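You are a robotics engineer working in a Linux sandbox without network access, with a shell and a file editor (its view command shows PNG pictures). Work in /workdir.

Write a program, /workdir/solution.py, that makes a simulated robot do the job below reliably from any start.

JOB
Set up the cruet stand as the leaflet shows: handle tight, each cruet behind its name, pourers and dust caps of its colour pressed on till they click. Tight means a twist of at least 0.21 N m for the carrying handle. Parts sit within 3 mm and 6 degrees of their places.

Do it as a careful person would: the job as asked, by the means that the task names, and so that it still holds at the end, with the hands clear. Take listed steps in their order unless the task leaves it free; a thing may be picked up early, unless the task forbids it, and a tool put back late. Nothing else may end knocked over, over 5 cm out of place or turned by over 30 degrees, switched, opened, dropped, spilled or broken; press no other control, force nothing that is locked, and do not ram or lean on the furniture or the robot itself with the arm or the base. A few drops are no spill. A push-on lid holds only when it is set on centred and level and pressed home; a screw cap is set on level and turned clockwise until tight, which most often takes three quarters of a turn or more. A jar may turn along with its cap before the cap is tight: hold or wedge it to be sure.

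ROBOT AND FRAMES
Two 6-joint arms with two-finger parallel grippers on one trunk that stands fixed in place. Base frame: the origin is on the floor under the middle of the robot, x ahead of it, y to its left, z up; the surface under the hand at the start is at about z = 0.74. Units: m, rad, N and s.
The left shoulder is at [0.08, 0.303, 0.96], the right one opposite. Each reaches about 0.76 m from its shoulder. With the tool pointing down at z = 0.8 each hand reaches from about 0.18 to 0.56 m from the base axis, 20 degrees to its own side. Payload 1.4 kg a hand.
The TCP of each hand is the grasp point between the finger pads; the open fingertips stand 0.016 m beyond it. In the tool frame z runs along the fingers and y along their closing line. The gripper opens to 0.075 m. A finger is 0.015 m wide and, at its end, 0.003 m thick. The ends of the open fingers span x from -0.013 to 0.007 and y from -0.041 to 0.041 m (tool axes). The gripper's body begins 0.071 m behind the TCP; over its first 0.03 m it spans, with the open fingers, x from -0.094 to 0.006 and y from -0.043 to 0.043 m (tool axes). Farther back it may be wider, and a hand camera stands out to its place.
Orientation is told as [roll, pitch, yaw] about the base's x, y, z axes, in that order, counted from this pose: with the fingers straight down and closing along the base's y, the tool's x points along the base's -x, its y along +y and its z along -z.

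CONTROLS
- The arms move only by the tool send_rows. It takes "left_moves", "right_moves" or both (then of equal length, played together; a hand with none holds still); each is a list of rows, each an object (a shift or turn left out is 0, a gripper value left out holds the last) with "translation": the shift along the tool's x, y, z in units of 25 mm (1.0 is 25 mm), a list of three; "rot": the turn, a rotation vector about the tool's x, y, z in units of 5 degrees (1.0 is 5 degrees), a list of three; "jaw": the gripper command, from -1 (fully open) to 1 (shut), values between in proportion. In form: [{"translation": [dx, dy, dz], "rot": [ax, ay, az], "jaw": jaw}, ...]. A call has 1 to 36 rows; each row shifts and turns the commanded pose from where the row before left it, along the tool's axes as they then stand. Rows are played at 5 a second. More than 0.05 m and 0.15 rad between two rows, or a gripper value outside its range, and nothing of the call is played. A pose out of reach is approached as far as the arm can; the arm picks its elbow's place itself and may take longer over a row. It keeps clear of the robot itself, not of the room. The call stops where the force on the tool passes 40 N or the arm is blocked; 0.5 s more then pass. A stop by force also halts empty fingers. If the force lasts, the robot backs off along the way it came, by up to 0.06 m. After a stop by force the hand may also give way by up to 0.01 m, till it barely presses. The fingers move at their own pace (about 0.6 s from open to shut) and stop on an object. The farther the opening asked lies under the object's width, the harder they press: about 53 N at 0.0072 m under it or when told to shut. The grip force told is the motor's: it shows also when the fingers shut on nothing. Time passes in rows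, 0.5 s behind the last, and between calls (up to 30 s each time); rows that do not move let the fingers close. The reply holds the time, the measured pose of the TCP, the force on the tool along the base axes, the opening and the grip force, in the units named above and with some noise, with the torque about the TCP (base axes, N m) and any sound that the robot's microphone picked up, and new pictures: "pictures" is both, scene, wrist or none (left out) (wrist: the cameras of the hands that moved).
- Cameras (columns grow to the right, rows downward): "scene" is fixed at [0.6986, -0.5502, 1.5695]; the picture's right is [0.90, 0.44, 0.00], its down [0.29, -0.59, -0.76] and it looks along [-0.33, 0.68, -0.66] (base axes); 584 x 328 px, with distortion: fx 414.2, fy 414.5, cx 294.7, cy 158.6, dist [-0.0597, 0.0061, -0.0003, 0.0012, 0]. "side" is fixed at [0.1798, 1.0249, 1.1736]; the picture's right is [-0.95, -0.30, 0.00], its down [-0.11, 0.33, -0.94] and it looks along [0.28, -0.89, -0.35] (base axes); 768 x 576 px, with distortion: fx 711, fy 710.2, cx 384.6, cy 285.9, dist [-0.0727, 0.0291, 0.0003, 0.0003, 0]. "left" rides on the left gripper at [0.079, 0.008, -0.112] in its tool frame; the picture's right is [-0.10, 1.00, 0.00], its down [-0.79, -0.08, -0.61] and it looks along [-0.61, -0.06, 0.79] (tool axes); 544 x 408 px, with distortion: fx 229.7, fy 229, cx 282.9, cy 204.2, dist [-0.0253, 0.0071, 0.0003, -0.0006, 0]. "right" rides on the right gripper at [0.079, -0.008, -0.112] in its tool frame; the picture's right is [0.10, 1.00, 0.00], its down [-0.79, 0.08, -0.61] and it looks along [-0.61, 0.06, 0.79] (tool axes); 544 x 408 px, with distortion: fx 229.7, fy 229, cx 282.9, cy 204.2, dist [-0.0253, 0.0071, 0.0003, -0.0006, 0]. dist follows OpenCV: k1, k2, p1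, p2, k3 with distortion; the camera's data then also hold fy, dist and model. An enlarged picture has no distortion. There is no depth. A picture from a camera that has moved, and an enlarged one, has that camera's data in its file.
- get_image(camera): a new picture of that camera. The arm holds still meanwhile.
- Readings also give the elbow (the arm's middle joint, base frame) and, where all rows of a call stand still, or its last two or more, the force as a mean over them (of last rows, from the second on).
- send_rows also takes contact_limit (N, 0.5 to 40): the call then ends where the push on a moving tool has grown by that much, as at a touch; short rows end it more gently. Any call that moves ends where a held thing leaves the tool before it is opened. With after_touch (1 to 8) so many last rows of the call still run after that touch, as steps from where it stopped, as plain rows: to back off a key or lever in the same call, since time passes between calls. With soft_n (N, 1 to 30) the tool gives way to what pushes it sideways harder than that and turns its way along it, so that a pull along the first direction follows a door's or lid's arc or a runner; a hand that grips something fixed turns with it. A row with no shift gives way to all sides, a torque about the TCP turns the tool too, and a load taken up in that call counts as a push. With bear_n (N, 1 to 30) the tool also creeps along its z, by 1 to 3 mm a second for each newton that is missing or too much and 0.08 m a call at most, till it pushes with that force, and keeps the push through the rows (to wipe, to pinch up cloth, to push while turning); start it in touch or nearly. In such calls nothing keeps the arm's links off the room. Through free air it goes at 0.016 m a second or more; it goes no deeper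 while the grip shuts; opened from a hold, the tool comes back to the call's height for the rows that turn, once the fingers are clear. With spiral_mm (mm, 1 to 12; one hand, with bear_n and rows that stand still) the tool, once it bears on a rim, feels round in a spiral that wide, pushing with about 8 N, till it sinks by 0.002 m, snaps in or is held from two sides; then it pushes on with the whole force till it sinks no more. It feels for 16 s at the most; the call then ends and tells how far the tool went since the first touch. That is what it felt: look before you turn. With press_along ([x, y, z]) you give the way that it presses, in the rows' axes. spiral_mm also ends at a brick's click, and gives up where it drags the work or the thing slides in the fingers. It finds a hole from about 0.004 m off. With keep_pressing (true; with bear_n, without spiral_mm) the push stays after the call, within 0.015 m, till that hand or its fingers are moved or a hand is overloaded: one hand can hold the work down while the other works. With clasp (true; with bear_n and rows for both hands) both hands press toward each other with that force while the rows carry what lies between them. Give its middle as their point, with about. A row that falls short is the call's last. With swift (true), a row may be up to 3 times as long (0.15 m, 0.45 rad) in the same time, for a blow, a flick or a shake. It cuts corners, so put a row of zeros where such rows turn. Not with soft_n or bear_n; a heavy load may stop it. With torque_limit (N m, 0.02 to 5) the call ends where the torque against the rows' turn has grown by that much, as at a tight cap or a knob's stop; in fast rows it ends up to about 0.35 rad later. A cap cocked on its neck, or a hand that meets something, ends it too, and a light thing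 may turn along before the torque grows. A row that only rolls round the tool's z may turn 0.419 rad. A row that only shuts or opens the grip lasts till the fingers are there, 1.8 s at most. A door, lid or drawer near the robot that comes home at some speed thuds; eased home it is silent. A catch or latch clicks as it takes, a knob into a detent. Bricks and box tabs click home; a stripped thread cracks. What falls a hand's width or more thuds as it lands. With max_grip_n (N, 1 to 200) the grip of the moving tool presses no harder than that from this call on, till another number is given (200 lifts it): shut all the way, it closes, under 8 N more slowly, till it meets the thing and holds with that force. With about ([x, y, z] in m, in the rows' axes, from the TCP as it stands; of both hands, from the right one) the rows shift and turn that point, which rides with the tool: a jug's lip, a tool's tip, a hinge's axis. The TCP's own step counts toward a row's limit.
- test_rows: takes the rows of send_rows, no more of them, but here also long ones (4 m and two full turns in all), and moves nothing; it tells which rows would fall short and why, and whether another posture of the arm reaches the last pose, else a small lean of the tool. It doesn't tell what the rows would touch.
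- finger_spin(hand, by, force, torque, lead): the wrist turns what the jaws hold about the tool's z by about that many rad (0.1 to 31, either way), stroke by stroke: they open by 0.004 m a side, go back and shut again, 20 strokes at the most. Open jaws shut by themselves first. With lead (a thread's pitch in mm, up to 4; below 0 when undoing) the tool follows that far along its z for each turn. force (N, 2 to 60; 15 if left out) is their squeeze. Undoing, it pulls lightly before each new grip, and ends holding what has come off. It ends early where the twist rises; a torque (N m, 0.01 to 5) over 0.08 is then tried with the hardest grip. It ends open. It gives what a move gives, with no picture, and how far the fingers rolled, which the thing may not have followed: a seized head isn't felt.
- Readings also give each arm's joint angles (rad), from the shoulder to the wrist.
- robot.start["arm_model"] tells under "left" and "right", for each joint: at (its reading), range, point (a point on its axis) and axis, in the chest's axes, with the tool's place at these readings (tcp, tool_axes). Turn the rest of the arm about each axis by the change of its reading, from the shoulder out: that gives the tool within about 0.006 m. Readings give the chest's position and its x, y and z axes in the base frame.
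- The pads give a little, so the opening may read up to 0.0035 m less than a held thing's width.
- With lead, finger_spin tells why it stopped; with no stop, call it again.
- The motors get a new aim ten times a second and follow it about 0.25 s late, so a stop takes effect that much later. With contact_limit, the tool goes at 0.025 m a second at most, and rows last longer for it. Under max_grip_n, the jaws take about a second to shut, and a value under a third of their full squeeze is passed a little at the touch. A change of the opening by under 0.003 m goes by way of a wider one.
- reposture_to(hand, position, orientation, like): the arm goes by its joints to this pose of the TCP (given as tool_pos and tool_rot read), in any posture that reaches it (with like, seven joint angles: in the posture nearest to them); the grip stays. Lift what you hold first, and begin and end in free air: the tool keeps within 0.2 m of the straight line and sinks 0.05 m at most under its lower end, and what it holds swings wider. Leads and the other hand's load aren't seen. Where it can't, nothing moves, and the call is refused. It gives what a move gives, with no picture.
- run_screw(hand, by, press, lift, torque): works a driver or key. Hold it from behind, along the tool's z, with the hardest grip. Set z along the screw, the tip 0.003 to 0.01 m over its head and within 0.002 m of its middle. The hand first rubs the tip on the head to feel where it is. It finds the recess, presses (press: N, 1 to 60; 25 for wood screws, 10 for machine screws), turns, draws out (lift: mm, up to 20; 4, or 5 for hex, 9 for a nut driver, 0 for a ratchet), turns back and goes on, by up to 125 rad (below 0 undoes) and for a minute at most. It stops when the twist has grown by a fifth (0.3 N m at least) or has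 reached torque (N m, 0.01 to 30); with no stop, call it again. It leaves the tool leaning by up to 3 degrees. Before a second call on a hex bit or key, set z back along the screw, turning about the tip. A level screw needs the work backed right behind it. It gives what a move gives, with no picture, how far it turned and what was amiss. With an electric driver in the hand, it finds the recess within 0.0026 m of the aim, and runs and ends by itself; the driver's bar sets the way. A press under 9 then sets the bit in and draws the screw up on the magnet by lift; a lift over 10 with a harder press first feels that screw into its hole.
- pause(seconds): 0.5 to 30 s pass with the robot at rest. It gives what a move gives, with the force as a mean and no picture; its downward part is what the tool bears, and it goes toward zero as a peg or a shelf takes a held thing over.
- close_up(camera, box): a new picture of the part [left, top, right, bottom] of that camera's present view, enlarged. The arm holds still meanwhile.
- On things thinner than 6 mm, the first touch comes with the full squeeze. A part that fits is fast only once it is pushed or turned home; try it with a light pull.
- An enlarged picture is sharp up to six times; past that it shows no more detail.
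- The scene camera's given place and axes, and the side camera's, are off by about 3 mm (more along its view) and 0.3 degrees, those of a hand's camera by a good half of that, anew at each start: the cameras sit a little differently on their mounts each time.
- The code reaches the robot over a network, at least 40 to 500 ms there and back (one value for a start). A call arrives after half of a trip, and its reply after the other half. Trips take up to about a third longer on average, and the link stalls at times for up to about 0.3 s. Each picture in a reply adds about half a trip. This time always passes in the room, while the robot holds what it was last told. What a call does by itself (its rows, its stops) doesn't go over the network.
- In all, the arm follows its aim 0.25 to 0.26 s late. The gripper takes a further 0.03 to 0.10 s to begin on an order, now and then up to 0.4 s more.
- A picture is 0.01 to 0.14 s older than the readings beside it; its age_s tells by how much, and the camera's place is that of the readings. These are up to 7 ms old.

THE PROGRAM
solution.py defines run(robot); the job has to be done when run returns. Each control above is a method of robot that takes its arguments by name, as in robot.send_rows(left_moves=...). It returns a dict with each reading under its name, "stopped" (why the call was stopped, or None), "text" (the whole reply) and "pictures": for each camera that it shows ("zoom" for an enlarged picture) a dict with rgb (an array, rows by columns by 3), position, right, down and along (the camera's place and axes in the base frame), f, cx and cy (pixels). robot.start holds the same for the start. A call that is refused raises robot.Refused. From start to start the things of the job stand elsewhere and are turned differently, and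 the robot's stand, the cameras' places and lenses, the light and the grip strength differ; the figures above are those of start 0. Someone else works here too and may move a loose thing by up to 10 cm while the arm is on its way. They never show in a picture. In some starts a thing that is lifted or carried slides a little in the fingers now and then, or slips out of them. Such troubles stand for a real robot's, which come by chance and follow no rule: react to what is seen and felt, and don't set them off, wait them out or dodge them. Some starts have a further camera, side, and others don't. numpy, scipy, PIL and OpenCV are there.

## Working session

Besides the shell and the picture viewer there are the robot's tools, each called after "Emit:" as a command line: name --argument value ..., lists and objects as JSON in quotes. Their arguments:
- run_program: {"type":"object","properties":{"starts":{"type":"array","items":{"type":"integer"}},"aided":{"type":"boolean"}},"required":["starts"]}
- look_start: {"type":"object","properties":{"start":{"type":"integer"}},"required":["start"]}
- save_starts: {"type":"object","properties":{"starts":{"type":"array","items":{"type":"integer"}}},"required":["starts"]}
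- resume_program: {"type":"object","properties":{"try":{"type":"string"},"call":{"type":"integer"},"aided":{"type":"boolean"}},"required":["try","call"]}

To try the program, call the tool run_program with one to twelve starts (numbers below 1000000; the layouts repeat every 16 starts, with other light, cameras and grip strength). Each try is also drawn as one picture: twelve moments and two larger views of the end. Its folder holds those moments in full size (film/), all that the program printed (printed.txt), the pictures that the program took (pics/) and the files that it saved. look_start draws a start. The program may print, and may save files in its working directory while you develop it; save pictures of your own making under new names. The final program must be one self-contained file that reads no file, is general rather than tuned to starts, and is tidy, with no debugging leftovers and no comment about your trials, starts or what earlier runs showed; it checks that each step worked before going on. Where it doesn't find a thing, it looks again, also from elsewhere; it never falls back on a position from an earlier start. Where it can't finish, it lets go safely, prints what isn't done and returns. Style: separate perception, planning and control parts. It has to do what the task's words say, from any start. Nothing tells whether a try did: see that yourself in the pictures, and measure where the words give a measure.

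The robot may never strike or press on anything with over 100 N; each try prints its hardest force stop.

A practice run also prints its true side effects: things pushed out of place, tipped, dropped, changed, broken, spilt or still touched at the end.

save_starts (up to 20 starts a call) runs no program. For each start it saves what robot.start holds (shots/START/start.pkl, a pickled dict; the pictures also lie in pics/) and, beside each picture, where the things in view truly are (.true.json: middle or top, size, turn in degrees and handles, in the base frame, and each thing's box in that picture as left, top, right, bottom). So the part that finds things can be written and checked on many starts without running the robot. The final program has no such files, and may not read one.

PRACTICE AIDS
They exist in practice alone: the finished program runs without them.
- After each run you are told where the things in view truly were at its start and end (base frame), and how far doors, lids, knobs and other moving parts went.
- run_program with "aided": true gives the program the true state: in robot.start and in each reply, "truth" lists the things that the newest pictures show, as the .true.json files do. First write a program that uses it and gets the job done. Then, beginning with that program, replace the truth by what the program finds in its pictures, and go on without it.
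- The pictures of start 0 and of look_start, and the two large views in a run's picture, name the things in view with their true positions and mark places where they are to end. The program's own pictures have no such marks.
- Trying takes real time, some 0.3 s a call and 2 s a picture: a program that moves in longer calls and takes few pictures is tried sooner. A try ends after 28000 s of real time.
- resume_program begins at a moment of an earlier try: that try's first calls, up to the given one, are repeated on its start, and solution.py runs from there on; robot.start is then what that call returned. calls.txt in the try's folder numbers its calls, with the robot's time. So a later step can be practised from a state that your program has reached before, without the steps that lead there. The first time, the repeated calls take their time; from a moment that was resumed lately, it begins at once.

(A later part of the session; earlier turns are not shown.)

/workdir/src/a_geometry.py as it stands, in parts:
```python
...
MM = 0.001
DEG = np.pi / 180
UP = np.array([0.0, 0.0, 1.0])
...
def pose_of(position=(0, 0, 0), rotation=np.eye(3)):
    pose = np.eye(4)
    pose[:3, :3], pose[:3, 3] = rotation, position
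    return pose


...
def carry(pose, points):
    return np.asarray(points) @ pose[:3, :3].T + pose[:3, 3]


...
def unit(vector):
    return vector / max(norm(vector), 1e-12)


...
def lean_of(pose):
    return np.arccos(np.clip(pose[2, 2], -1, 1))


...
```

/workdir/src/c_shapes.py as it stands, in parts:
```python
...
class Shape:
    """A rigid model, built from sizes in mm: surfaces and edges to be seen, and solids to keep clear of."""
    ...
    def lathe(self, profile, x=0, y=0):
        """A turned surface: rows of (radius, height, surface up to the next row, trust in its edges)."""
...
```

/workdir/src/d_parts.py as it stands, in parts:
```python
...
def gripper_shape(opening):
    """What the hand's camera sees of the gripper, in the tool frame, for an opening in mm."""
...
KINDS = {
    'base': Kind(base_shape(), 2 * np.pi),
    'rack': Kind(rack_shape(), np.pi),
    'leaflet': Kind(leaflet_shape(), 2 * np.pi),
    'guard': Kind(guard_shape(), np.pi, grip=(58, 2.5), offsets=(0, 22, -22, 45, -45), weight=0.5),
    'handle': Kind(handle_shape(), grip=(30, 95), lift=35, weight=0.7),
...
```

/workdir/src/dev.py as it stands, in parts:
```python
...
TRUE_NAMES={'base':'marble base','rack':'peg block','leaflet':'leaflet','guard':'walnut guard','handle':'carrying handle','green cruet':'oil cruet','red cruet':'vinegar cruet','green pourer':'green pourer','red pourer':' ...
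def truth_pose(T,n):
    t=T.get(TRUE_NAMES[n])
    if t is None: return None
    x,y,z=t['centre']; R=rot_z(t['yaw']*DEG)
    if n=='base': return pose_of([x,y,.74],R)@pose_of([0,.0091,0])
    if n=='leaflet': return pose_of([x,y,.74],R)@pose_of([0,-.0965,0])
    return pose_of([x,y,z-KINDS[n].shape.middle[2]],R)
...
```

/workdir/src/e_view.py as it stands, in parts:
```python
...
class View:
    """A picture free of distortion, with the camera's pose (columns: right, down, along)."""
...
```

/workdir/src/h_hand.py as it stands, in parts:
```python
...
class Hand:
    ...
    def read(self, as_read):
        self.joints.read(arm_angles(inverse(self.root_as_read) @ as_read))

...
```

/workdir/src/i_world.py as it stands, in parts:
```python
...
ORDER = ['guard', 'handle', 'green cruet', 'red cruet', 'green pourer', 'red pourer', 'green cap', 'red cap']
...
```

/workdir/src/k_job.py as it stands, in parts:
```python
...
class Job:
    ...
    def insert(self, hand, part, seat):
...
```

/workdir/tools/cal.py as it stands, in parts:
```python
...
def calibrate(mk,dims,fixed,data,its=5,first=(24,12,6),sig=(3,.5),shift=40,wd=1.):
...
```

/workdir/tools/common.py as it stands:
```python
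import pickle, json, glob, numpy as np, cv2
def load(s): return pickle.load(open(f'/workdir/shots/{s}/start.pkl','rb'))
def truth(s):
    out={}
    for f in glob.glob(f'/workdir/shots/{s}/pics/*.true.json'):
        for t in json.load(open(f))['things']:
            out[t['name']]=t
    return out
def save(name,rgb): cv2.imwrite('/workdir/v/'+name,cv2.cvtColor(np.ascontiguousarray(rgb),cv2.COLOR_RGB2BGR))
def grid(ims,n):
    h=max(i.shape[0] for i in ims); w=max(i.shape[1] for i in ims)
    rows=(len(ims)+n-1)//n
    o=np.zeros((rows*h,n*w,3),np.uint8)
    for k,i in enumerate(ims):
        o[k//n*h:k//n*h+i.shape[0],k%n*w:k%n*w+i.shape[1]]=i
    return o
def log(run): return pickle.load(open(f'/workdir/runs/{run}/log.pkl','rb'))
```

```bash
cd /workdir && python - <<'E'
import pickle
for run,rg,h in (('008_start6',range(66,122),'left'),('008_start2',range(82,141),'right')):
    L=pickle.load(open(f'/workdir/runs/{run}/log.pkl','rb')); last=None
    for i in rg:
        n,k,r=L[i]
        t=[t for t in r.get('truth',[]) if t['name']=='carrying handle']
        if t:
            t=t[0]; s=(t['centre'],t['yaw'],t['tilt'],t['foot_top_z'])
            if s!=last: print(i,n[:5],*s,r.get(h+'_gripper_width'),r.get(h+'_force'),r.get(h+'_moment'),{k:v for k,v in t.items() if k not in('name','centre','yaw','tilt','foot_top_z','size','box')})
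            last=s
E
```

```text
66 send_ [0.337, -0.002, 0.961] -81.0 8 [0.899, 1.023] 0.0289 [1.0, -4.2, 1.0] [-0.01, 0.0, -0.01] {}
67 send_ [0.417, 0.123, 0.912] -14.0 1 [0.852, 0.972] 0.0289 [-4.4, 2.6, -3.0] [-0.06, 0.0, -0.06] {}
69 send_ [0.419, 0.122, 0.901] -13.0 1 [0.841, 0.961] 0.0289 [-4.1, 2.5, -1.0] [-0.01, -0.01, 0.05] {}
70 send_ [0.418, 0.124, 0.899] -14.0 0 [0.838, 0.959] 0.0289 [2.7, -1.0, -0.5] [-0.04, 0.08, -0.02] {}
71 send_ [0.418, 0.121, 0.904] -14.0 1 [0.843, 0.964] 0.0289 [3.7, -1.9, -0.4] [0.0, 0.12, -0.07] {}
72 close [0.419, 0.121, 0.904] -14.0 1 [0.844, 0.964] None None None {}
73 send_ [0.419, 0.121, 0.895] -14.0 0 [0.835, 0.955] 0.0289 [-0.4, -0.7, -0.8] [-0.02, -0.02, -0.02] {}
74 send_ [0.42, 0.121, 0.895] -14.0 0 [0.835, 0.955] 0.0289 [0.8, -0.6, -1.7] [-0.01, 0.03, 0.0] {}
75 send_ [0.422, 0.119, 0.894] -14.0 0 [0.834, 0.954] 0.0289 [-3.0, 2.4, -0.5] [-0.06, 0.03, 0.02] {}
76 send_ [0.421, 0.119, 0.894] -14.0 1 [0.834, 0.955] 0.0289 [1.4, -1.1, 4.4] [0.01, 0.15, 0.04] {}
78 send_ [0.419, 0.121, 0.898] -14.0 0 [0.838, 0.958] 0.0289 [-0.2, -0.3, -1.0] [0.04, -0.05, 0.04] {}
80 send_ [0.419, 0.121, 0.895] -14.0 1 [0.835, 0.956] 0.0289 [-4.3, 4.1, -1.9] [-0.01, -0.03, -0.04] {}
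81 send_ [0.421, 0.12, 0.894] -14.0 1 [0.834, 0.954] 0.0289 [-2.8, 1.2, 1.1] [-0.04, 0.05, 0.05] {}
82 send_ [0.419, 0.121, 0.894] -14.0 1 [0.834, 0.954] 0.0289 [2.4, -3.6, 4.2] [-0.05, 0.21, -0.02] {}
84 send_ [0.417, 0.122, 0.897] -14.0 0 [0.837, 0.958] 0.0289 [-3.0, 4.0, -2.2] [-0.02, 0.03, -0.01] {}
85 send_ [0.418, 0.121, 0.899] -14.0 1 [0.839, 0.96] 0.0289 [2.6, -3.0, -1.6] [0.04, 0.03, -0.05] {}
87 send_ [0.419, 0.121, 0.896] -14.0 0 [0.836, 0.956] 0.0289 [-3.3, 2.1, -1.0] [-0.02, -0.02, -0.02] {}
88 send_ [0.42, 0.121, 0.896] -14.0 0 [0.836, 0.956] 0.0289 [-1.1, 0.4, 0.0] [0.0, 0.01, 0.0] {}
89 send_ [0.419, 0.121, 0.894] -14.0 0 [0.834, 0.955] 0.0289 [1.3, -1.3, 0.6] [0.0, 0.04, 0.02] {}
90 send_ [0.42, 0.121, 0.894] -14.0 1 [0.834, 0.954] 0.0289 [-5.0, 2.3, 1.5] [-0.01, 0.05, 0.03] {}
91 send_ [0.419, 0.122, 0.894] -14.0 1 [0.834, 0.954] 0.0289 [2.9, -3.5, 4.9] [-0.08, 0.23, -0.07] {}
93 send_ [0.417, 0.123, 0.896] -14.0 1 [0.836, 0.957] 0.0289 [4.1, -2.4, -0.2] [0.02, 0.0, -0.01] {}
94 send_ [0.42, 0.121, 0.9] -13.0 0 [0.84, 0.96] 0.0289 [-2.8, 3.4, -1.6] [-0.03, -0.01, 0.0] {}
96 send_ [0.419, 0.122, 0.894] -13.0 1 [0.834, 0.954] 0.0289 [-2.6, 1.4, -0.1] [-0.03, 0.0, 0.04] {}
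97 send_ [0.42, 0.121, 0.894] -13.0 1 [0.834, 0.954] 0.0289 [-4.1, 2.0, 0.1] [-0.05, 0.07, -0.03] {}
98 send_ [0.419, 0.122, 0.894] -14.0 0 [0.834, 0.954] 0.0289 [2.3, -2.2, 3.9] [0.0, 0.16, -0.01] {}
100 send_ [0.417, 0.124, 0.895] -14.0 0 [0.835, 0.955] 0.0289 [0.9, -1.4, -2.5] [-0.05, -0.01, -0.01] {}
101 send_ [0.421, 0.121, 0.901] -14.0 2 [0.841, 0.962] 0.0289 [0.0, -0.2, -2.3] [0.0, 0.01, -0.01] {}
102 send_ [0.42, 0.121, 0.9] -14.0 0 [0.84, 0.96] 0.0289 [-2.6, 2.9, -1.4] [-0.02, -0.05, 0.0] {}
104 send_ [0.42, 0.122, 0.894] -14.0 1 [0.834, 0.954] 0.0289 [-4.7, 3.0, -0.9] [0.05, -0.02, 0.03] {}
106 send_ [0.421, 0.121, 0.894] -14.0 1 [0.834, 0.954] 0.0289 [-3.6, 1.6, -1.7] [0.01, -0.02, -0.03] {}
108 send_ [0.42, 0.122, 0.894] -14.0 1 [0.834, 0.954] 0.0289 [1.1, -1.9, 3.5] [0.0, 0.16, 0.04] {}
112 send_ [0.42, 0.118, 0.894] -48.0 1 [0.833, 0.954] 0.0289 [2.7, -2.6, 3.2] [0.09, 0.04, 0.05] {}
113 send_ [0.418, 0.116, 0.894] -83.0 2 [0.833, 0.954] 0.0289 [0.4, -1.3, -0.4] [-0.02, 0.04, 0.03] {}
114 send_ [0.416, 0.119, 0.887] -118.0 0 [0.827, 0.947] 0.0289 [-2.4, 0.4, -0.5] [0.02, -0.08, 0.06] {}
115 send_ [0.416, 0.119, 0.887] -153.0 0 [0.827, 0.947] 0.0289 [-4.0, 1.2, 1.3] [0.08, -0.01, 0.03] {}
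82 send_ [0.408, 0.068, 0.897] 70.0 1 [0.836, 0.957] 0.0285 [-3.4, -3.3, -2.5] [-0.02, -0.06, 0.04] {}
83 send_ [0.406, 0.067, 0.898] 70.0 1 [0.837, 0.958] 0.0285 [0.8, -0.1, -2.1] [-0.01, -0.06, -0.02] {}
84 send_ [0.408, 0.07, 0.899] 70.0 1 [0.839, 0.959] 0.0285 [1.8, 0.3, 0.4] [-0.04, 0.04, 0.03] {}
85 send_ [0.405, 0.068, 0.894] 70.0 1 [0.833, 0.954] 0.0285 [4.2, 3.2, 4.6] [-0.09, -0.02, -0.01] {}
86 send_ [0.406, 0.069, 0.894] 70.0 1 [0.833, 0.954] 0.0285 [0.9, -0.8, 1.9] [-0.09, 0.05, 0.0] {}
87 send_ [0.405, 0.068, 0.894] 69.0 1 [0.834, 0.954] 0.0285 [6.4, 4.6, 3.2] [-0.18, 0.07, -0.01] {}
89 send_ [0.402, 0.065, 0.896] 69.0 1 [0.836, 0.957] 0.0285 [3.1, 1.8, -1.3] [0.01, 0.0, -0.02] {}
90 send_ [0.406, 0.068, 0.905] 69.0 2 [0.845, 0.966] 0.0285 [-1.3, -1.6, -1.7] [0.01, -0.04, 0.01] {}
91 send_ [0.407, 0.067, 0.902] 70.0 1 [0.842, 0.963] 0.0285 [1.4, 0.3, -0.2] [0.02, 0.03, -0.01] {}
92 close [0.407, 0.068, 0.902] 70.0 1 [0.842, 0.963] None None None {}
93 send_ [0.407, 0.068, 0.894] 70.0 1 [0.834, 0.955] 0.0285 [-2.3, -1.3, -1.7] [0.01, -0.01, 0.01] {}
94 send_ [0.406, 0.068, 0.894] 70.0 2 [0.833, 0.954] 0.0285 [-0.1, 0.5, -2.8] [0.02, -0.04, 0.03] {}
95 send_ [0.407, 0.069, 0.899] 70.0 1 [0.838, 0.959] 0.0285 [5.3, 4.0, 0.5] [0.02, 0.08, -0.03] {}
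96 send_ [0.405, 0.068, 0.894] 70.0 1 [0.834, 0.955] 0.0285 [-3.8, -2.9, -1.5] [-0.05, -0.02, -0.06] {}
97 send_ [0.406, 0.068, 0.894] 70.0 1 [0.833, 0.954] 0.0285 [3.3, 1.8, -0.9] [0.02, 0.0, 0.03] {}
98 send_ [0.408, 0.07, 0.894] 70.0 1 [0.834, 0.954] 0.0285 [-3.9, -3.5, -1.0] [-0.05, -0.05, -0.02] {}
101 send_ [0.405, 0.068, 0.901] 70.0 1 [0.84, 0.961] 0.0285 [2.7, 2.1, -0.4] [-0.05, 0.01, -0.01] {}
102 send_ [0.405, 0.067, 0.903] 70.0 1 [0.843, 0.964] 0.0285 [-2.8, -2.2, -1.6] [0.01, 0.03, -0.02] {}
103 send_ [0.406, 0.068, 0.898] 70.0 1 [0.837, 0.958] 0.0285 [0.9, 0.4, -0.4] [-0.05, 0.0, 0.02] {}
105 send_ [0.407, 0.069, 0.896] 70.0 1 [0.836, 0.957] 0.0285 [-6.1, -4.0, -2.8] [0.05, -0.07, 0.01] {}
106 send_ [0.406, 0.068, 0.896] 70.0 1 [0.835, 0.956] 0.0285 [7.3, 5.5, 2.4] [-0.08, -0.01, -0.03] {}
107 send_ [0.407, 0.068, 0.894] 70.0 2 [0.833, 0.954] 0.0285 [-3.9, -3.2, -1.0] [-0.05, -0.03, 0.01] {}
108 send_ [0.407, 0.069, 0.894] 70.0 1 [0.834, 0.954] 0.0285 [2.9, 1.9, 2.3] [-0.08, 0.04, 0.0] {}
110 send_ [0.404, 0.066, 0.899] 70.0 1 [0.839, 0.959] 0.0285 [3.1, 2.8, -0.3] [0.0, -0.03, 0.0] {}
111 send_ [0.405, 0.066, 0.904] 70.0 1 [0.844, 0.965] 0.0285 [-1.3, -0.9, -1.6] [-0.01, -0.01, 0.0] {}
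112 send_ [0.406, 0.068, 0.899] 70.0 1 [0.838, 0.959] 0.0285 [1.2, -0.4, -0.5] [-0.08, 0.02, -0.06] {}
114 send_ [0.407, 0.069, 0.899] 70.0 1 [0.839, 0.96] 0.0285 [0.7, -0.1, 0.7] [-0.06, 0.03, -0.04] {}
115 send_ [0.405, 0.067, 0.894] 70.0 2 [0.833, 0.954] 0.0285 [-2.4, -2.0, -0.9] [-0.04, 0.02, -0.01] {}
116 send_ [0.407, 0.069, 0.897] 70.0 1 [0.837, 0.958] 0.0285 [-2.5, -1.9, -2.3] [0.0, -0.09, 0.0] {}
117 send_ [0.407, 0.069, 0.895] 70.0 1 [0.835, 0.956] 0.0285 [-1.9, -1.0, -0.6] [-0.04, 0.0, 0.05] {}
118 send_ [0.406, 0.068, 0.894] 70.0 2 [0.834, 0.955] 0.0285 [-0.6, -0.6, -2.2] [0.0, -0.03, 0.02] {}
119 send_ [0.406, 0.068, 0.896] 70.0 1 [0.836, 0.957] 0.0285 [3.0, 1.0, -1.1] [-0.01, -0.02, 0.0] {}
120 send_ [0.409, 0.071, 0.894] 70.0 1 [0.833, 0.954] 0.0285 [-3.4, -1.3, -1.8] [-0.05, -0.04, 0.01] {}
121 send_ [0.408, 0.07, 0.894] 70.0 1 [0.834, 0.954] 0.0285 [3.2, 2.8, 2.0] [-0.08, 0.01, -0.01] {}
123 send_ [0.405, 0.067, 0.9] 70.0 1 [0.84, 0.961] 0.0285 [-4.8, -2.6, -2.8] [0.03, -0.02, -0.03] {}
124 send_ [0.406, 0.068, 0.901] 70.0 1 [0.84, 0.961] 0.0285 [-4.2, -3.4, -1.7] [-0.05, -0.05, -0.02] {}
126 send_ [0.408, 0.07, 0.9] 70.0 1 [0.839, 0.96] 0.0285 [0.2, 1.2, 1.2] [-0.03, 0.01, 0.0] {}
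127 send_ [0.406, 0.068, 0.894] 70.0 1 [0.834, 0.954] 0.0285 [4.2, 2.2, 2.7] [-0.15, 0.01, -0.02] {}
128 send_ [0.405, 0.066, 0.895] 70.0 1 [0.835, 0.955] 0.0285 [3.4, 2.7, -0.8] [0.02, -0.01, 0.03] {}
129 send_ [0.405, 0.067, 0.894] 70.0 1 [0.834, 0.954] 0.0285 [3.6, 1.8, 0.5] [-0.06, 0.02, -0.02] {}
130 send_ [0.406, 0.067, 0.896] 70.0 1 [0.836, 0.957] 0.0285 [4.6, 4.1, 0.0] [0.02, -0.02, 0.0] {}
131 send_ [0.407, 0.068, 0.894] 70.0 1 [0.834, 0.954] 0.0285 [-5.2, -4.0, -1.1] [-0.01, 0.0, 0.01] {}
132 send_ [0.408, 0.07, 0.894] 70.0 1 [0.834, 0.954] 0.0285 [5.5, 2.8, 4.7] [-0.11, 0.12, 0.02] {}
134 send_ [0.408, 0.071, 0.894] 70.0 2 [0.834, 0.954] 0.0285 [0.0, -0.8, 5.1] [-0.18, 0.12, 0.01] {}
136 send_ [0.411, 0.07, 0.894] 45.0 2 [0.833, 0.955] 0.0285 [4.0, 3.5, 2.5] [0.04, -0.01, 0.0] {}
137 send_ [0.414, 0.073, 0.897] 45.0 2 [0.837, 0.958] 0.0285 [4.8, 2.9, 1.1] [-0.09, 0.06, 0.05] {}
138 send_ [0.457, 0.134, 0.799] -102.0 126 [0.75, 0.847] 0.0415 [0.5, -0.3, -1.0] [-0.02, 0.01, 0.04] {}
139 send_ [0.492, 0.081, 0.753] -130.0 86 [0.734, 0.772] 0.0415 [-0.1, 0.1, -0.7] [0.07, -0.04, -0.02] {}
```

```bash
cd /workdir && python - <<'E'
import sys; sys.path.insert(0,'tools')
from common import *
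ims=[]
for run,ids in (('008_start6',(53,59,65,72,109,119)),('008_start2',(133,140))):
    L=log(run)
    for i in ids:
        im=L[i][2]['pictures']['zoom']['rgb']; s=min(400/im.shape[1],560/im.shape[0]); ims.append(cv2.resize(im,None,fx=s,fy=s,interpolation=cv2.INTER_AREA)[::-1,::-1])
save('a.png',grid(ims,4))
E
```

```text
(no output)
```

View /workdir/v/a.png

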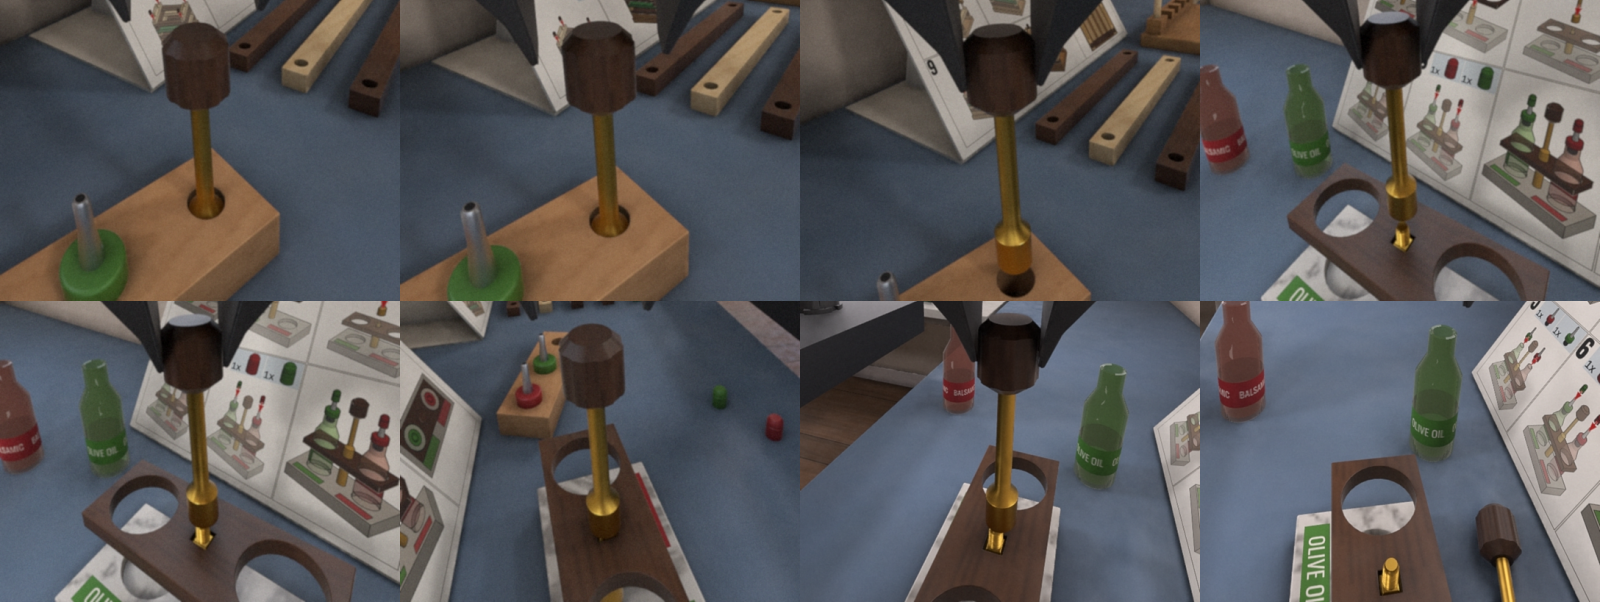

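```bash
cd /workdir && cat tools/cal.py tools/cal2.py
```

```text
from common import *
import sys
for f in ('a_geometry','b_arm','c_shapes','d_parts','e_view'): exec(open(f'/workdir/src/{f}.py').read())
from scipy.spatial import cKDTree
from types import SimpleNamespace as NS
np.set_printoptions(precision=2,suppress=True,linewidth=200)
def cap(d,c):
    return Shape().lathe([(0,0,c,0),(d.r0,0,c,1),(d.r0,d.z1,c,1),(d.r1,d.z1,c,1),(d.r1,d.z2,c,1),(d.r3,d.z3,c,1),(0,d.z3)])
CAP=dict(r0=7.4,z1=13,r1=7.1,z2=18.3,r3=4.7,z3=22)
def pourer(d,c):
    return Shape().lathe([(0,d.p0,'rubber',0),(d.q0,d.p0,'rubber',1),(d.q1,d.p1,'rubber',1),(d.q2,0,c,0),(d.r,0,c,1),(d.r,d.z1,c,1),(d.r2,d.z2,c,1),(d.s0,d.z2,'steel',.5),(d.s1,d.z3,'steel',.5),(d.s2,d.z4,'steel',.5),(d.s3,d.z5,'steel',.3),(0,d.z5)])
POURER=dict(p0=-16,q0=7.5,p1=-13,q1=8.8,q2=9.5,r=13.9,z1=10,r2=13,z2=11,s0=4.6,s1=3.1,z3=32,s2=3,z4=45,s3=2.5,z5=46)
def cruet(d,c):
    g=c+' glass'
    return Shape().lathe([(0,0,g,0),(d.r0,0,g,.3),(d.r,d.z0,g,.3),(d.r,d.l0,c,1),(d.rl,d.l0,c,1),(d.rl,d.l1,g,1),(d.r,d.l1,g,.6),(d.r,d.z1,g,.6),(d.n,d.z2,g,1),(d.n,d.z3,g,1),(0,d.z3)])
CRUET=dict(r0=20.5,r=22,z0=2,l0=18,l1=48,rl=22.3,z1=87,n=12,z2=106,z3=128)
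def guard(d,c):
    s=Shape().block(d.hx,d.hy,0,d.z,'walnut','walnut side')
    for x in(-d.wx,d.wx): s.bore(x,0,d.r,0,d.z,'walnut side')
    return s.square_bore(d.sq,0,d.z,'walnut side',.3)
GUARD=dict(hx=77,hy=29,z=12,wx=47,r=24,sq=5.5)
def handle(d,c):
    w='walnut'; b='brass'
    return Shape().lathe([(0,0,b,0),(d.r0,0,b,1),(d.r0,d.z1,b,1),(d.r1,d.z2,b,1),(d.r1,d.z3,w,.3),(d.k0,d.z3,w,.3),(d.k1,d.z4,w,.3),(d.k1,d.z5,w,.3),(d.k2,d.z6,w,.5),(0,d.z6)])
HANDLE=dict(r0=9,z1=18,r1=4,z2=25,z3=86,k0=7,k1=14.6,z4=92,z5=115,k2=10,z6=120)
def rack(d,c): return Shape().block(d.hx,d.hy,0,d.z,'beech','beech side')
RACK=dict(hx=83,hy=28,z=28)
def fingers(d,w):
    s=Shape()
    for sg in(-1,1):
        lv=[(d.z0,d.a0,d.b0,d.t0),(d.z1,d.a1,d.b1,d.t1),(-55,-62,6,d.t2),(-66,-62,6,d.t2)]
        R=[[(b,sg*w/2,z),(b,sg*(w/2+t),z),(a,sg*(w/2+t),z),(a,sg*w/2,z)] for z,a,b,t in lv]
        for k,(lo,hi) in enumerate(zip(R,R[1:])):
            s.hull(lo+hi,'gripper')
            s.lines+=[(np.array(p)*MM,np.array(q)*MM,(1,.3,0)[k]) for p,q in zip(lo,hi)]
        s.outline(R[0],2)
    return s
FING=dict(z0=16,a0=-8,b0=6,t0=2,z1=-15,a1=-31,b1=6,t1=6,t2=22.5)
def pick(off,sc,pred,sig):
    w=sc*np.exp(-0.5*((off-pred[:,None])/sig)**2); k=w.argmax(1); i=np.arange(len(k)); return off[i,k],sc[i,k]
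def fit(view,shape,pose,reaches,occl=(),sig=(3,.5),shift=0):
    """moves the body; prior in mm, deg"""
    P0=pose; W=np.diag(1/np.r_[[sig[0]*MM]*3,[sig[1]*DEG]*3]**2)
    if shift:
        o=Outline(view,shape,pose,occl); s=o.best_shift(view,shift); c=carry(pose,o.local).mean(0)
        pose=shifted(pose,view.pose[:3,:2]@s*view.pixel_size(c))
    for rc in reaches:
        o=Outline(view,shape,pose,occl,spacing=4)
        if len(o)<10: return None
        off,sc=o.match(view,rc); J=np.array([((view.project(carry(nudged(pose,np.eye(6)[k]*1e-5),o.local))-o.pixels)*o.normal).sum(1)/1e-5 for k in range(6)]).T; x=np.zeros(6); x0=step_between(P0,pose)
        for sg in rc*np.array([.7,.5,.35,.25,.2,.2]):
            d,s=pick(off,sc,J@x,max(sg*1.5,1.5)); r=d-J@x; w=o.trust*np.minimum(s/.3,1)/(1+(r/max(sg,1))**2)**2
            x=np.linalg.solve((J.T*w)@J+W,(J.T*w)@d-W@x0)
        old=pose; pose=nudged(pose,x)
    r=d-J@x
    return NS(o=o,J=J,r=r,w=w,s=s,pose=pose,old=old,W=W,x0=step_between(P0,pose),good=((abs(r)<1.5)&(s>.15)).mean(),rms=np.sqrt((w*r*r).sum()/w.sum()))
def dimjac(view,mk,dims,arg,names,pose,o):
    eye=carry(inverse(pose),view.pose[:3,3]); sp=4*view.pixel_size(pose[:3,3]); out=[]
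    for n in names:
        loc=mk(NS(**{**dims,n:dims[n]+0.002}),arg).edges(eye,sp)[0]; d,i=cKDTree(loc).query(o.local)
        out.append(((view.project(carry(pose,loc[i]))-view.project(carry(pose,o.local)))*o.normal).sum(1)/0.002*(d<2e-5))
    return np.array(out).T
def draw(view,F):
    im=np.clip(255*(view.rgb/255)**.75,0,255).astype(np.uint8).copy()
    if F:
        for p,r,s in zip(view.project(carry(F.pose,F.o.local)),F.r,F.s): cv2.circle(im,(int(p[0]*16),int(p[1]*16)),12,(0,255,255) if abs(r)<1.5 and s>.1 else(255,0,255),-1,cv2.LINE_AA,4)
    return cv2.resize(im,(544,410))
def calibrate(mk,dims,fixed,data,its=5,first=(24,12,6),sig=(3,.5),shift=40,wd=1.):
    dims=dict(dims); names=[n for n in dims if n not in fixed]; d0=np.array([dims[n] for n in names],float); cur=[None]*len(data)
    for it in range(its):
        H=np.eye(len(names))*wd; g=wd*(d0-[dims[n] for n in names]); Fs=[]
        for k,(v,pose,arg,occl) in enumerate(data):
            sh=mk(NS(**dims),arg); F=fit(v,sh,pose if it==0 else cur[k],first if it==0 else((10,6) if it<3 else(5,4)),occl,sig,shift if it==0 else 0); Fs.append(F)
            if not F: cur[k]=pose; continue
            cur[k]=F.pose; D=dimjac(v,mk,dims,arg,names,F.old,F.o); J,w,r=F.J,F.w,F.r
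            A=np.linalg.inv((J.T*w)@J+F.W); B=(J.T*w)@D; x0=step_between(pose,F.pose)
            H+=(D.T*w)@D-B.T@A@B; g+=(D.T*w)@r-B.T@A@((J.T*w)@r-F.W@x0)
        x=np.linalg.solve(H,g)
        for n,d in zip(names,x): dims[n]+=float(d)
    print(mk.__name__,'good',np.array([F.good for F in Fs if F]),'rms',np.array([F.rms for F in Fs if F])); print('  ',{n:round(float(d),2) for n,d in dims.items()})
    for (v,pose,*_),c in list(zip(data,cur))[:8]: s=step_between(pose,c); print('    ',s[:3]/MM,s[3:]/DEG)
    return dims,[draw(d[0],F) for d,F in zip(data,Fs)],cur
if __name__=='__main__':
    L=log('005_start5'); meta=pickle.load(open('/workdir/runs/005_start5/meta.pkl','rb')); T={t['name']:t for t in L[0][2]['truth']}
    def V(i,own=True):
        v=View(L[i][2]['pictures']['zoom'])
        if own: v.pose=meta[i][2]
        return v
    def at(n,z): return pose_of([*T[n]['centre'][:2],z],rot_z(T[n]['yaw']*DEG))
    ims=[]; t=T['marble base']; B=[(base_shape(),meta[77][5])]
    _,i,_=calibrate(guard,GUARD,['hx'],[(V(k),at('walnut guard',.74),0,()) for k in(228,230,232)]); ims+=i[:2]
    _,i,_=calibrate(cruet,CRUET,['z3','r0','z0'],[(V(k),at(n,.74),c,()) for n,c,ks in(('oil cruet','green',(234,236,238)),('vinegar cruet','red',(240,242,244))) for k in ks]); ims+=[i[0],i[1],i[5]]
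    _,i,_=calibrate(cap,CAP,['z3'],[(V(k),at('green dust cap',.74),'green',B) for k in(77,95)]+[(V(99,False),at('red dust cap',.74),'red',())],shift=90); ims+=i[::2]
    R=[(rack(NS(**RACK),0),at('peg block',.74))]
    _,i,_=calibrate(pourer,POURER,['z5'],[(V(k),at('green pourer',.7682),'green',R) for k in(132,145)]+[(V(132),at('red pourer',.7682),'red',R),(V(149,False),at('red pourer',.7682),'red',R)],shift=60); ims+=[i[0],i[3]]
    _,i,_=calibrate(handle,HANDLE,['z6'],[(V(149,False),at('carrying handle',.746),0,R),(V(132),at('carrying handle',.746),0,R)],shift=60); ims+=i[:1]
    def VT(i): v=V(i); v.pose=inverse(meta[i][3])@v.pose; return v
    _,i,_=calibrate(fingers,FING,['z0','b0'],[(VT(k),np.eye(4),meta[k][4]*1000,()) for k in(58,61,64,67,95)],sig=(3,.1),shift=30); ims+=i[::3]
    save('a.png',grid(ims,3))
from cal import *
def fingers(d,w):
    s=Shape()
    for sg in(-1,1):
        lv=[(d.z0,d.a0,d.b0,0,d.t0),(d.z1,d.a1,d.b1,0,d.t1),(-55,d.a2,d.b2,d.i2,d.t2),(-66,d.a2,d.b2,d.i2,d.t2)]
        R=[[(b,sg*(w/2+i+d.g),z),(b,sg*(w/2+t),z),(a,sg*(w/2+t),z),(a,sg*(w/2+i+d.g),z)] for z,a,b,i,t in lv]
        for k,(lo,hi) in enumerate(zip(R,R[1:])):
            s.hull(lo+hi,'gripper')
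            s.lines+=[(np.array(p)*MM,np.array(q)*MM,(1,.3,0)[k]) for p,q in zip(lo,hi)]
        s.outline(R[0],1)
    return s
F0=dict(z0=15,a0=-8,b0=6,t0=2,z1=-13,a1=-29,b1=6,t1=7,t2=24,a2=-62,b2=6,i2=2,g=0.)
if __name__=='__main__':
    L=log('005_start5'); meta=pickle.load(open('/workdir/runs/005_start5/meta.pkl','rb'))
    def VT(i): v=View(L[i][2]['pictures']['zoom']); v.pose=inverse(meta[58][3])@meta[58][2]; return v
    data=[(VT(k),meta[k][4]*1000) for k in(58,61,64,67,70,95,145,189)]
    dims=dict(F0); names=[n for n in dims if n not in('b1',)]; pose=pose_of([0,-1.4e-3,0]); d0=np.array([dims[n] for n in names],float)
    for it,rc in enumerate((16,12,8,6,5,4,4,4)):
        n=len(names); pr=np.r_[np.full(n,1/2.**2),[1/.002**2]*3,[1/(.2*DEG)**2]*3]; H=np.diag(pr); g=-pr*np.r_[[dims[k] for k in names]-d0,step_between(np.eye(4),pose)]; Fs=[]
        for v,w in data:
            F=fit(v,fingers(NS(**dims),w),pose,(rc,),sig=(1e-4,1e-5)); Fs.append(F); D=np.c_[dimjac(v,fingers,dims,w,names,pose,F.o),F.J]; H+=(D.T*F.w)@D; g+=(D.T*F.w)@F.r
        x=np.linalg.solve(H,g)
        for k,d in zip(names,x): dims[k]+=float(d)
        pose=nudged(pose,x[n:])
    print([round(F.good,2) for F in Fs],[round(F.rms,2) for F in Fs],{n:round(float(d),2) for n,d in dims.items()}); s=step_between(np.eye(4),pose); print(s[:3]/MM,s[3:]/DEG)
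    save('a.png',grid([draw(d[0],F) for d,F in zip(data,Fs)][:6],3)); out=[]
    for s in range(16):
        r=load(s)
        for h in('left','right'):
            T=pose_of(r[h+'_tool_pos'],Rotation.from_euler('xyz',r[h+'_tool_rot']).as_matrix()@TOOL_DOWN); v=View(r['pictures'][h]); v.pose=inverse(T)@v.pose
            F=fit(v,fingers(NS(**dims),r[h+'_gripper_width']*1000),np.eye(4),(8,5,3),sig=(3,.2),shift=10); out.append(np.r_[F.pose[:3,3]/MM,F.good,v.pose[:3,3]/MM])
    out=np.array(out); print(out[:12]); print(out.mean(0),out.std(0))
```

```bash
cd /workdir && python - <<'E'
import sys; sys.path.insert(0,'tools')
from common import *
L=log('008_start6'); 
a=L[65][2]['pictures']['zoom']['rgb'][::-1,::-1]; b=L[59][2]['pictures']['zoom']['rgb'][::-1,::-1]; c=L[203][2]['pictures']['zoom']['rgb'][::-1,::-1]; d=L[211][2]['pictures']['zoom']['rgb'][::-1,::-1]
print(a.shape,b.shape,c.shape,d.shape)
g=lambda im:(255*(im/255.)**0.65).astype(np.uint8)
save('a.png',grid([g(a),g(b),g(c),g(d)],2))
E
```

```text
(410, 544, 3) (410, 544, 3) (410, 544, 3) (410, 544, 3)
```

View /workdir/v/a.png

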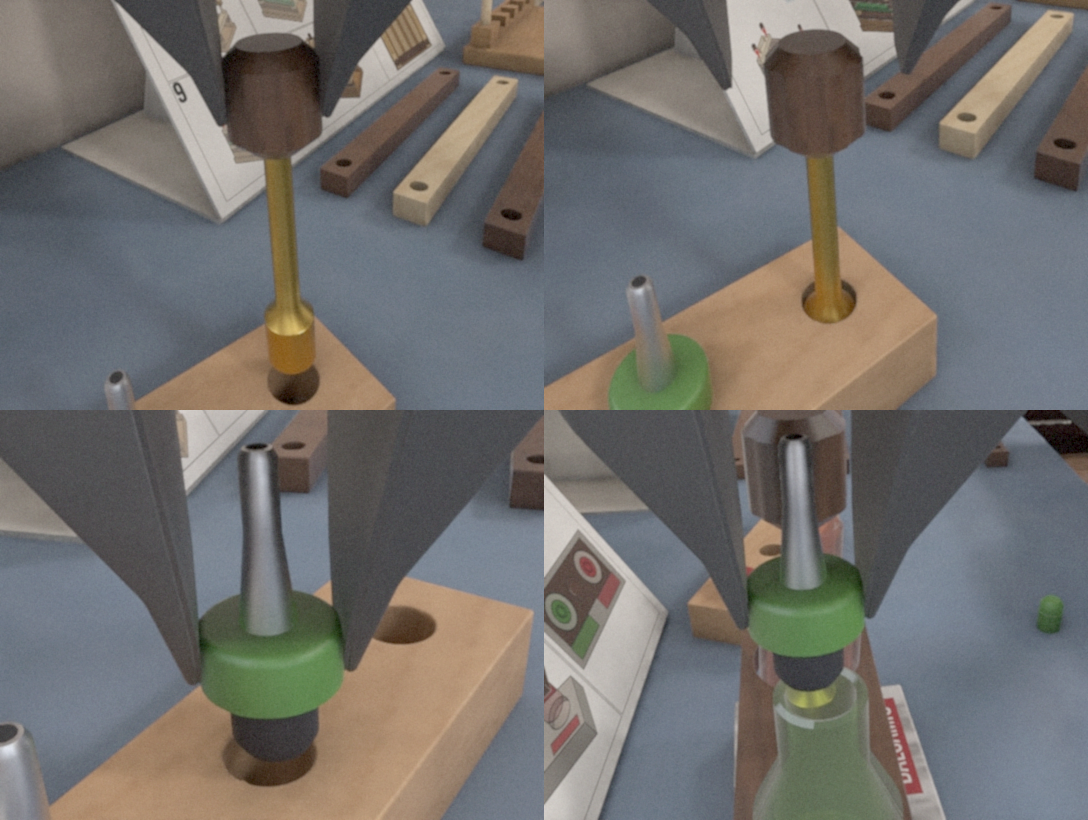

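```bash
cd /workdir && cat > tools/lib.py <<'E'
from common import *
import sys,os,time
for f in sorted(glob.glob('/workdir/src/[a-z]_*.py')): exec(compile(open(f).read(),f,'exec'))
exec(open('/workdir/src/dev.py').read())
from types import SimpleNamespace as NS
def meta(run): return pickle.load(open(f'/workdir/runs/{run}/meta.pkl','rb'))
def truths(L):
    T={}; out=[]
    for n,k,r in L:
        T=dict(T)
        for t in r.get('truth') or []: T[t['name']]=t
        out.append(T)
    return out
E
cat > tools/cmp.py <<'E'
from lib import *
for run in sys.argv[1:]:
    L=log(run); M=meta(run); TT=truths(L); rows={}
    for i,m in M.items():
        n=m['bodies'][0]
        if n not in ORDER: continue
        T=TT[i]; t=T[TRUE_NAMES[n]]; P=m['poses'][n]; e=(carry(P,KINDS[n].shape.middle)-t['centre'])*1000
        a=m['camera'][:3,2]*(1,1,0); a=carry(P,KINDS[n].shape.middle)-m['camera'][:3,3]; a[2]=0; a=unit(a); R=np.array([a,np.cross(UP,a),UP])
        h=m['bodies'][1] if len(m['bodies'])>1 else None
        eh=np.zeros(3) if h is None else (m['poses'][h][:3,3]-truth_pose(T,h)[:3,3])*1000 if h=='base' else (carry(m['poses'][h],KINDS[h].shape.middle)-T[TRUE_NAMES[h]]['centre'])*1000
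        rows.setdefault((n,h),[]).append(np.r_[R@e,R@eh,lean_of(P)/DEG,t['tilt']])
    print(run)
    for k,v in rows.items():
        v=np.array(v); print(f'{k[0]:13s}{str(k[1]):13s}',len(v),'first',np.round(v[0],1),'median',np.round(np.median(v,0),1),'last',np.round(v[-1],1))
E
cd tools && python cmp.py 008_start6 008_start2
```

```text
008_start6
guard        None          3 first [-0.3 -1.2 -0.   0.   0.   0.   0.   0. ] median [-0.3 -1.2 -0.   0.   0.   0.   0.1  0. ] last [ 0.4 -1.3  0.3  0.   0.   0.   0.1  1. ]
guard        base          5 first [-0.4  0.8 -0.2 -0.   0.   0.   0.1  1. ] median [-0.4  0.4  0.1 -0.   0.  -0.   0.3  1. ] last [-0.4  0.4  0.1 -0.   0.  -0.   0.4  0. ]
handle       None          3 first [-0.6  0.1  0.   0.   0.   0.   0.   0. ] median [-1.6  0.1  0.   0.   0.   0.   0.   0. ] last [-3.5 -0.1 -0.7  0.   0.   0.   0.8  1. ]
handle       base          13 first [-3.8  0.1  1.2  0.  -0.  -0.   0.4  1. ] median [-4.4  0.   2.5 -0.  -0.  -0.   0.4  1. ] last [-5.9  0.9  4.4  0.   0.  -0.   0.4  0. ]
green cruet  None          3 first [-3.9  1.5  0.   0.   0.   0.   0.1  0. ] median [-3.7  1.5  0.1  0.   0.   0.   0.1  0. ] last [-3.   1.1  1.5  0.   0.   0.   0.3  0. ]
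green cruet  base          5 first [-1.6 -0.4  1.1  0.   0.  -0.   0.4  1. ] median [-1.6 -0.1  1.4  0.   0.  -0.   0.4  1. ] last [-2.2  0.3  1.4  0.   0.  -0.   0.7  0. ]
red cruet    None          3 first [-4.  -0.6  0.1  0.   0.   0.   0.1  0. ] median [-4.  -0.6  0.1  0.   0.   0.   0.2  0. ] last [-3.4 -0.6  1.2  0.   0.   0.   1.1  1. ]
red cruet    base          5 first [-0.1  0.2  2.   0.  -0.1 -0.   0.4  0. ] median [-0.4  0.4  2.3  0.  -0.1 -0.   0.4  1. ] last [-1.6 -0.1  2.8  0.  -0.1 -0.   4.2  4. ]
green pourer None          3 first [-0.7 -0.8  0.   0.   0.   0.   0.   0. ] median [-0.5 -1.   0.   0.   0.   0.   0.1  0. ] last [ 0.2 -1.   1.1  0.   0.   0.   1.6  1. ]
green pourer green cruet   14 first [-0.3  0.6 -0.4 -1.4 -0.7  1.6  0.9  1. ] median [ 0.1  0.1 -0.9 -1.7 -0.7  1.7  1.2  1. ] last [-2.5  0.1  1.2 -1.8 -0.7  1.8  1.3  0. ]
red pourer   None          3 first [ 0.8 -2.   0.   0.   0.   0.   0.   0. ] median [ 0.7 -1.7  0.   0.   0.   0.   0.1  0. ] last [ 0.  -1.3  0.9  0.   0.   0.   1.1  0. ]
red pourer   red cruet     6 first [-0.9 -0.8  0.1 -2.9  0.4  2.6  4.4  4. ] median [-1.  -0.5  0.  -2.7  0.4  2.5  4.4  4. ] last [-0.9 -0.7  1.7 -2.7  3.8  3.3  1.3  0. ]
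green cap    None          3 first [ 2.8 -4.1  0.   0.   0.   0.   0.   0. ] median [ 2.3 -3.8  0.   0.   0.   0.   0.1  0. ] last [ 2.3 -1.9  0.5  0.   0.   0.   0.7  0. ]
green cap    green pourer  8 first [ 0.4 -0.2 -0.9 -1.9 -0.6  1.   1.4  2. ] median [ 0.3 -1.  -0.6 -1.8 -0.9  1.1  1.3  1. ] last [-2.  -1.3  1.2 -1.7 -1.4  1.   1.4  0. ]
red cap      None          3 first [ 2.5 -4.   0.   0.   0.   0.   0.   0. ] median [ 1.4 -2.8  0.   0.   0.   0.   0.1  0. ] last [ 0.8 -2.3  0.5  0.   0.   0.   0.5  0. ]
red cap      red pourer    6 first [ 0.9 -0.5 -0.1  0.3 -0.7  1.4  1.2  2. ] median [ 0.7 -0.1  0.3  0.3 -0.2  1.4  1.   2. ] last [ 0.3 -0.3  0.8  0.3 -0.7  1.4  0.4  0. ]
008_start2
guard        None          3 first [-1. -1. -0.  0.  0.  0.  0.  0.] median [-1.  -1.4 -0.   0.   0.   0.   0.   0. ] last [-1.  -1.4 -0.2  0.   0.   0.   0.5  0. ]
guard        base          5 first [ 0.2 -1.3 -0.   0.  -0.  -0.   0.1  0. ] median [-0.2 -1.   0.1  0.  -0.   0.   0.1  0. ] last [-0.3 -0.4  0.3  0.  -0.   0.   0.1  0. ]
handle       None          3 first [-1.2  0.8  0.   0.   0.   0.   0.   0. ] median [-1.2  0.7  0.   0.   0.   0.   0.   0. ] last [-2.9  0.7  0.8  0.   0.   0.   1.2  1. ]
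handle       base          13 first [-5.8 -0.4  2.4 -0.  -0.  -0.   0.5  1. ] median [-5.4 -0.4  1.9 -0.  -0.  -0.   0.7  1. ] last [-30.6  71.5 146.4   0.   -0.   -0.    1.1  86. ]
green cruet  None          3 first [-0.8 -0.   0.   0.   0.   0.   0.   0. ] median [-1.   0.1  0.   0.   0.   0.   0.   0. ] last [-1.6  0.7  0.6  0.   0.   0.   0.5  0. ]
green cruet  base          5 first [ 0.2  0.7  0.7  0.   0.  -0.   0.3  1. ] median [-0.1  0.7  1.1  0.   0.  -0.   0.3  0. ] last [-2.2  0.4  1.2  0.   0.  -0.   1.7  0. ]
red cruet    None          3 first [-1.2  0.2  0.   0.   0.   0.   0.1  0. ] median [-1.2  0.1  0.   0.   0.   0.   0.1  0. ] last [-0.9  0.1  2.   0.   0.   0.   0.2  0. ]
red cruet    base          5 first [-0.6 -0.5  0.8  0.  -0.  -0.   0.3  1. ] median [-0.7 -0.8  0.8  0.  -0.  -0.   0.3  0. ] last [-0.7 -0.8  1.2  0.  -0.  -0.   4.2  4. ]
green pourer None          3 first [1.6 0.4 0.  0.  0.  0.  0.  0. ] median [1.6 0.7 0.  0.  0.  0.  0.1 0. ] last [1.9 0.7 0.6 0.  0.  0.  0.8 0. ]
green pourer green cruet   14 first [ 0.7  0.8 -0.2 -1.8  0.   1.8  2.3  1. ] median [-0.2  1.4 -0.2 -1.9  0.1  1.8  2.6  1. ] last [-2.6  1.1  0.9 -1.9 -0.   1.8  1.7  0. ]
red pourer   None          3 first [-0.5 -0.5  0.   0.   0.   0.   0.   0. ] median [-0.4 -1.   0.   0.   0.   0.   0.   0. ] last [-0.4 -1.   0.6  0.   0.   0.   1.   0. ]
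red pourer   red cruet     10 first [-1.1 -0.5 -0.1 -1.6 -0.7  1.7  4.8  4. ] median [-0.7 -0.6 -0.2 -1.6 -0.3  1.6  5.4  4. ] last [-1.6 -1.   1.1 -1.3 -1.   1.6  5.4  4. ]
green cap    None          3 first [0.7 0.6 0.  0.  0.  0.  0.1 0. ] median [0.7 0.9 0.  0.  0.  0.  0.1 0. ] last [0.7 1.1 0.8 0.  0.  0.  0.5 0. ]
green cap    green pourer  6 first [ 0.2  1.8 -1.3 -2.1  0.9  0.8  2.3  2. ] median [-0.   1.8 -0.9 -2.   1.   0.9  2.   1.5] last [-1.8  1.4  0.4 -2.   1.1  1.   1.9  0. ]
red cap      None          3 first [ 0.  -2.1 -0.   0.   0.   0.   0.   0. ] median [ 0.5 -2.4 -0.   0.   0.   0.   0.   0. ] last [ 0.5 -2.4 -0.3  0.   0.   0.   0.5  0. ]
red cap      red pourer    6 first [-0.3 -1.1  0.2  0.1 -0.8 -0.1  4.7  5. ] median [ 0.1  0.4 -0.5  0.2  0.4 -0.3  4.9  5. ] last [-0.   0.4 -0.4  0.1  0.8 -0.2  4.7  4. ]
```

```bash
cd /workdir/tools && cat > cal3.py <<'E'
from cal import *
import lib
from lib import meta,truths,TRUE_NAMES,truth_pose
def gather(runs,name,cond=lambda m:True,arg=None,every=1):
    data=[]
    for run in runs:
        L=log(run); M=meta(run); TT=truths(L)
        for i,m in list(M.items()):
            if name not in m['bodies'] or not cond(m): continue
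            T=TT[i]; t=T[TRUE_NAMES[name]]
            if t['tilt']>1: continue
            v=View(L[i][2]['pictures']['zoom']); v.pose=m['camera']
            P=m['poses'][name]; R=P[:3,:3] if t['tilt']>0 else np.eye(3)
            pose=pose_of(np.array(t['centre'])-R@KINDS[name].shape.middle,R)
            occ=[(KINDS[n].shape,p) for n,p in m['poses'].items() if n!=name]+[(gripper_shape(round(o/MM,1)),p) for p,o in m['tools'].values()]
            data.append((v,pose,arg,occ))
    return data[::every]
def handle(d,c):
    w='walnut'; b='brass'
    return Shape().lathe([(0,0,b,0),(d.r0,0,b,1),(d.r0,d.z1,b,1),(d.r1,d.z2,b,1),(d.r1,d.z3,w,.3),(d.k0,d.z3,w,.3),(d.k1,d.z4,w,.5),(d.k1,d.z5,w,.5),(d.k2,d.z6,w,.5),(0,d.z6)])
HANDLE=dict(r0=8.5,z1=18,r1=4,z2=25,z3=86,k0=10,k1=14.8,z4=90,z5=116,k2=11,z6=120)
def pourer(d,c):
    return Shape().lathe([(0,d.p0,'rubber',0),(d.q0,d.p0,'rubber',1),(d.q1,d.p1,'rubber',1),(d.q1,0,c,0),(d.r,0,c,1),(d.r,d.z1,c,1),(d.r2,d.z2,c,1),(d.s0,d.z2,'steel',.5),(d.s1,d.z3,'steel',.5),(d.s2,d.z4,'steel',.5),(d.s3,d.z5,'steel',.3),(0,d.z5)])
POURER=dict(p0=-16,q0=7,p1=-12,q1=9,r=13.8,z1=10.5,r2=13.1,z2=11.4,s0=4.8,s1=3.5,z3=32,s2=3.45,z4=44.2,s3=2.3,z5=46)
CRUET=dict(r0=20.5,r=21.8,z0=2,l0=19.3,l1=49.3,rl=22,z1=85,n=12.3,z2=105.1,z3=128)
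if __name__=='__main__':
    runs=['008_start6','008_start2']; ims=[]
    d=gather(runs,'handle',lambda m:m['bodies'][0]=='handle'); d=d[:5]+d[8:16:3]+d[15:24]
    _,i,_=calibrate(handle,HANDLE,['z6'],d,sig=(1,.7),shift=0,first=(12,8,5)); ims+=i[1:8:2]
    d=gather(runs,'green pourer',lambda m:m['bodies'][0]=='green pourer','green')+gather(runs,'red pourer',lambda m:m['bodies'][0]=='red pourer','red')
    _,i,_=calibrate(pourer,POURER,['z5'],d[::2],sig=(1,.7),shift=0,first=(12,8,5)); ims+=i[1:8:2]
    d=gather(runs,'green cruet',lambda m:'green cruet' in m['bodies'][:2],'green',2)+gather(runs,'red cruet',lambda m:'red cruet' in m['bodies'][:2],'red',2)
    _,i,_=calibrate(cruet,CRUET,['z3','r0','z0'],d,sig=(1,.5),shift=0,first=(12,8,5)); ims+=[i[0],i[2],i[5],i[7]]
    save('a.png',cv2.resize(grid(ims,4),None,fx=.85,fy=.85,interpolation=cv2.INTER_AREA))
E
python cal3.py | grep -v "^     "
```

```text
Traceback (most recent call last):
  File "/workdir/tools/cal3.py", line 29, in <module>
    _,i,_=calibrate(handle,HANDLE,['z6'],d,sig=(1,.7),shift=0,first=(12,8,5)); ims+=i[1:8:2]
          ~~~~~~~~~^^^^^^^^^^^^^^^^^^^^^^^^^^^^^^^^^^^^^^^^^^^^^^^^^^^^^^^^^^
  File "/workdir/tools/cal.py", line 73, in calibrate
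    sh=mk(NS(**dims),arg); F=fit(v,sh,pose if it==0 else cur[k],first if it==0 else((10,6) if it<3 else(5,4)),occl,sig,shift if it==0 else 0); Fs.append(F)
                             ~~~^^^^^^^^^^^^^^^^^^^^^^^^^^^^^^^^^^^^^^^^^^^^^^^^^^^^^^^^^^^^^^^^^^^^^^^^^^^^^^^^^^^^^^^^^^^^^^^^^^^^^^^^^^^^^
  File "/workdir/tools/cal.py", line 48, in fit
    o=Outline(view,shape,pose,occl,spacing=4)
  File "<string>", line 109, in __init__
  File "<string>", line 88, in cast_rays
AttributeError: 'Shape' object has no attribute 'middle'
```

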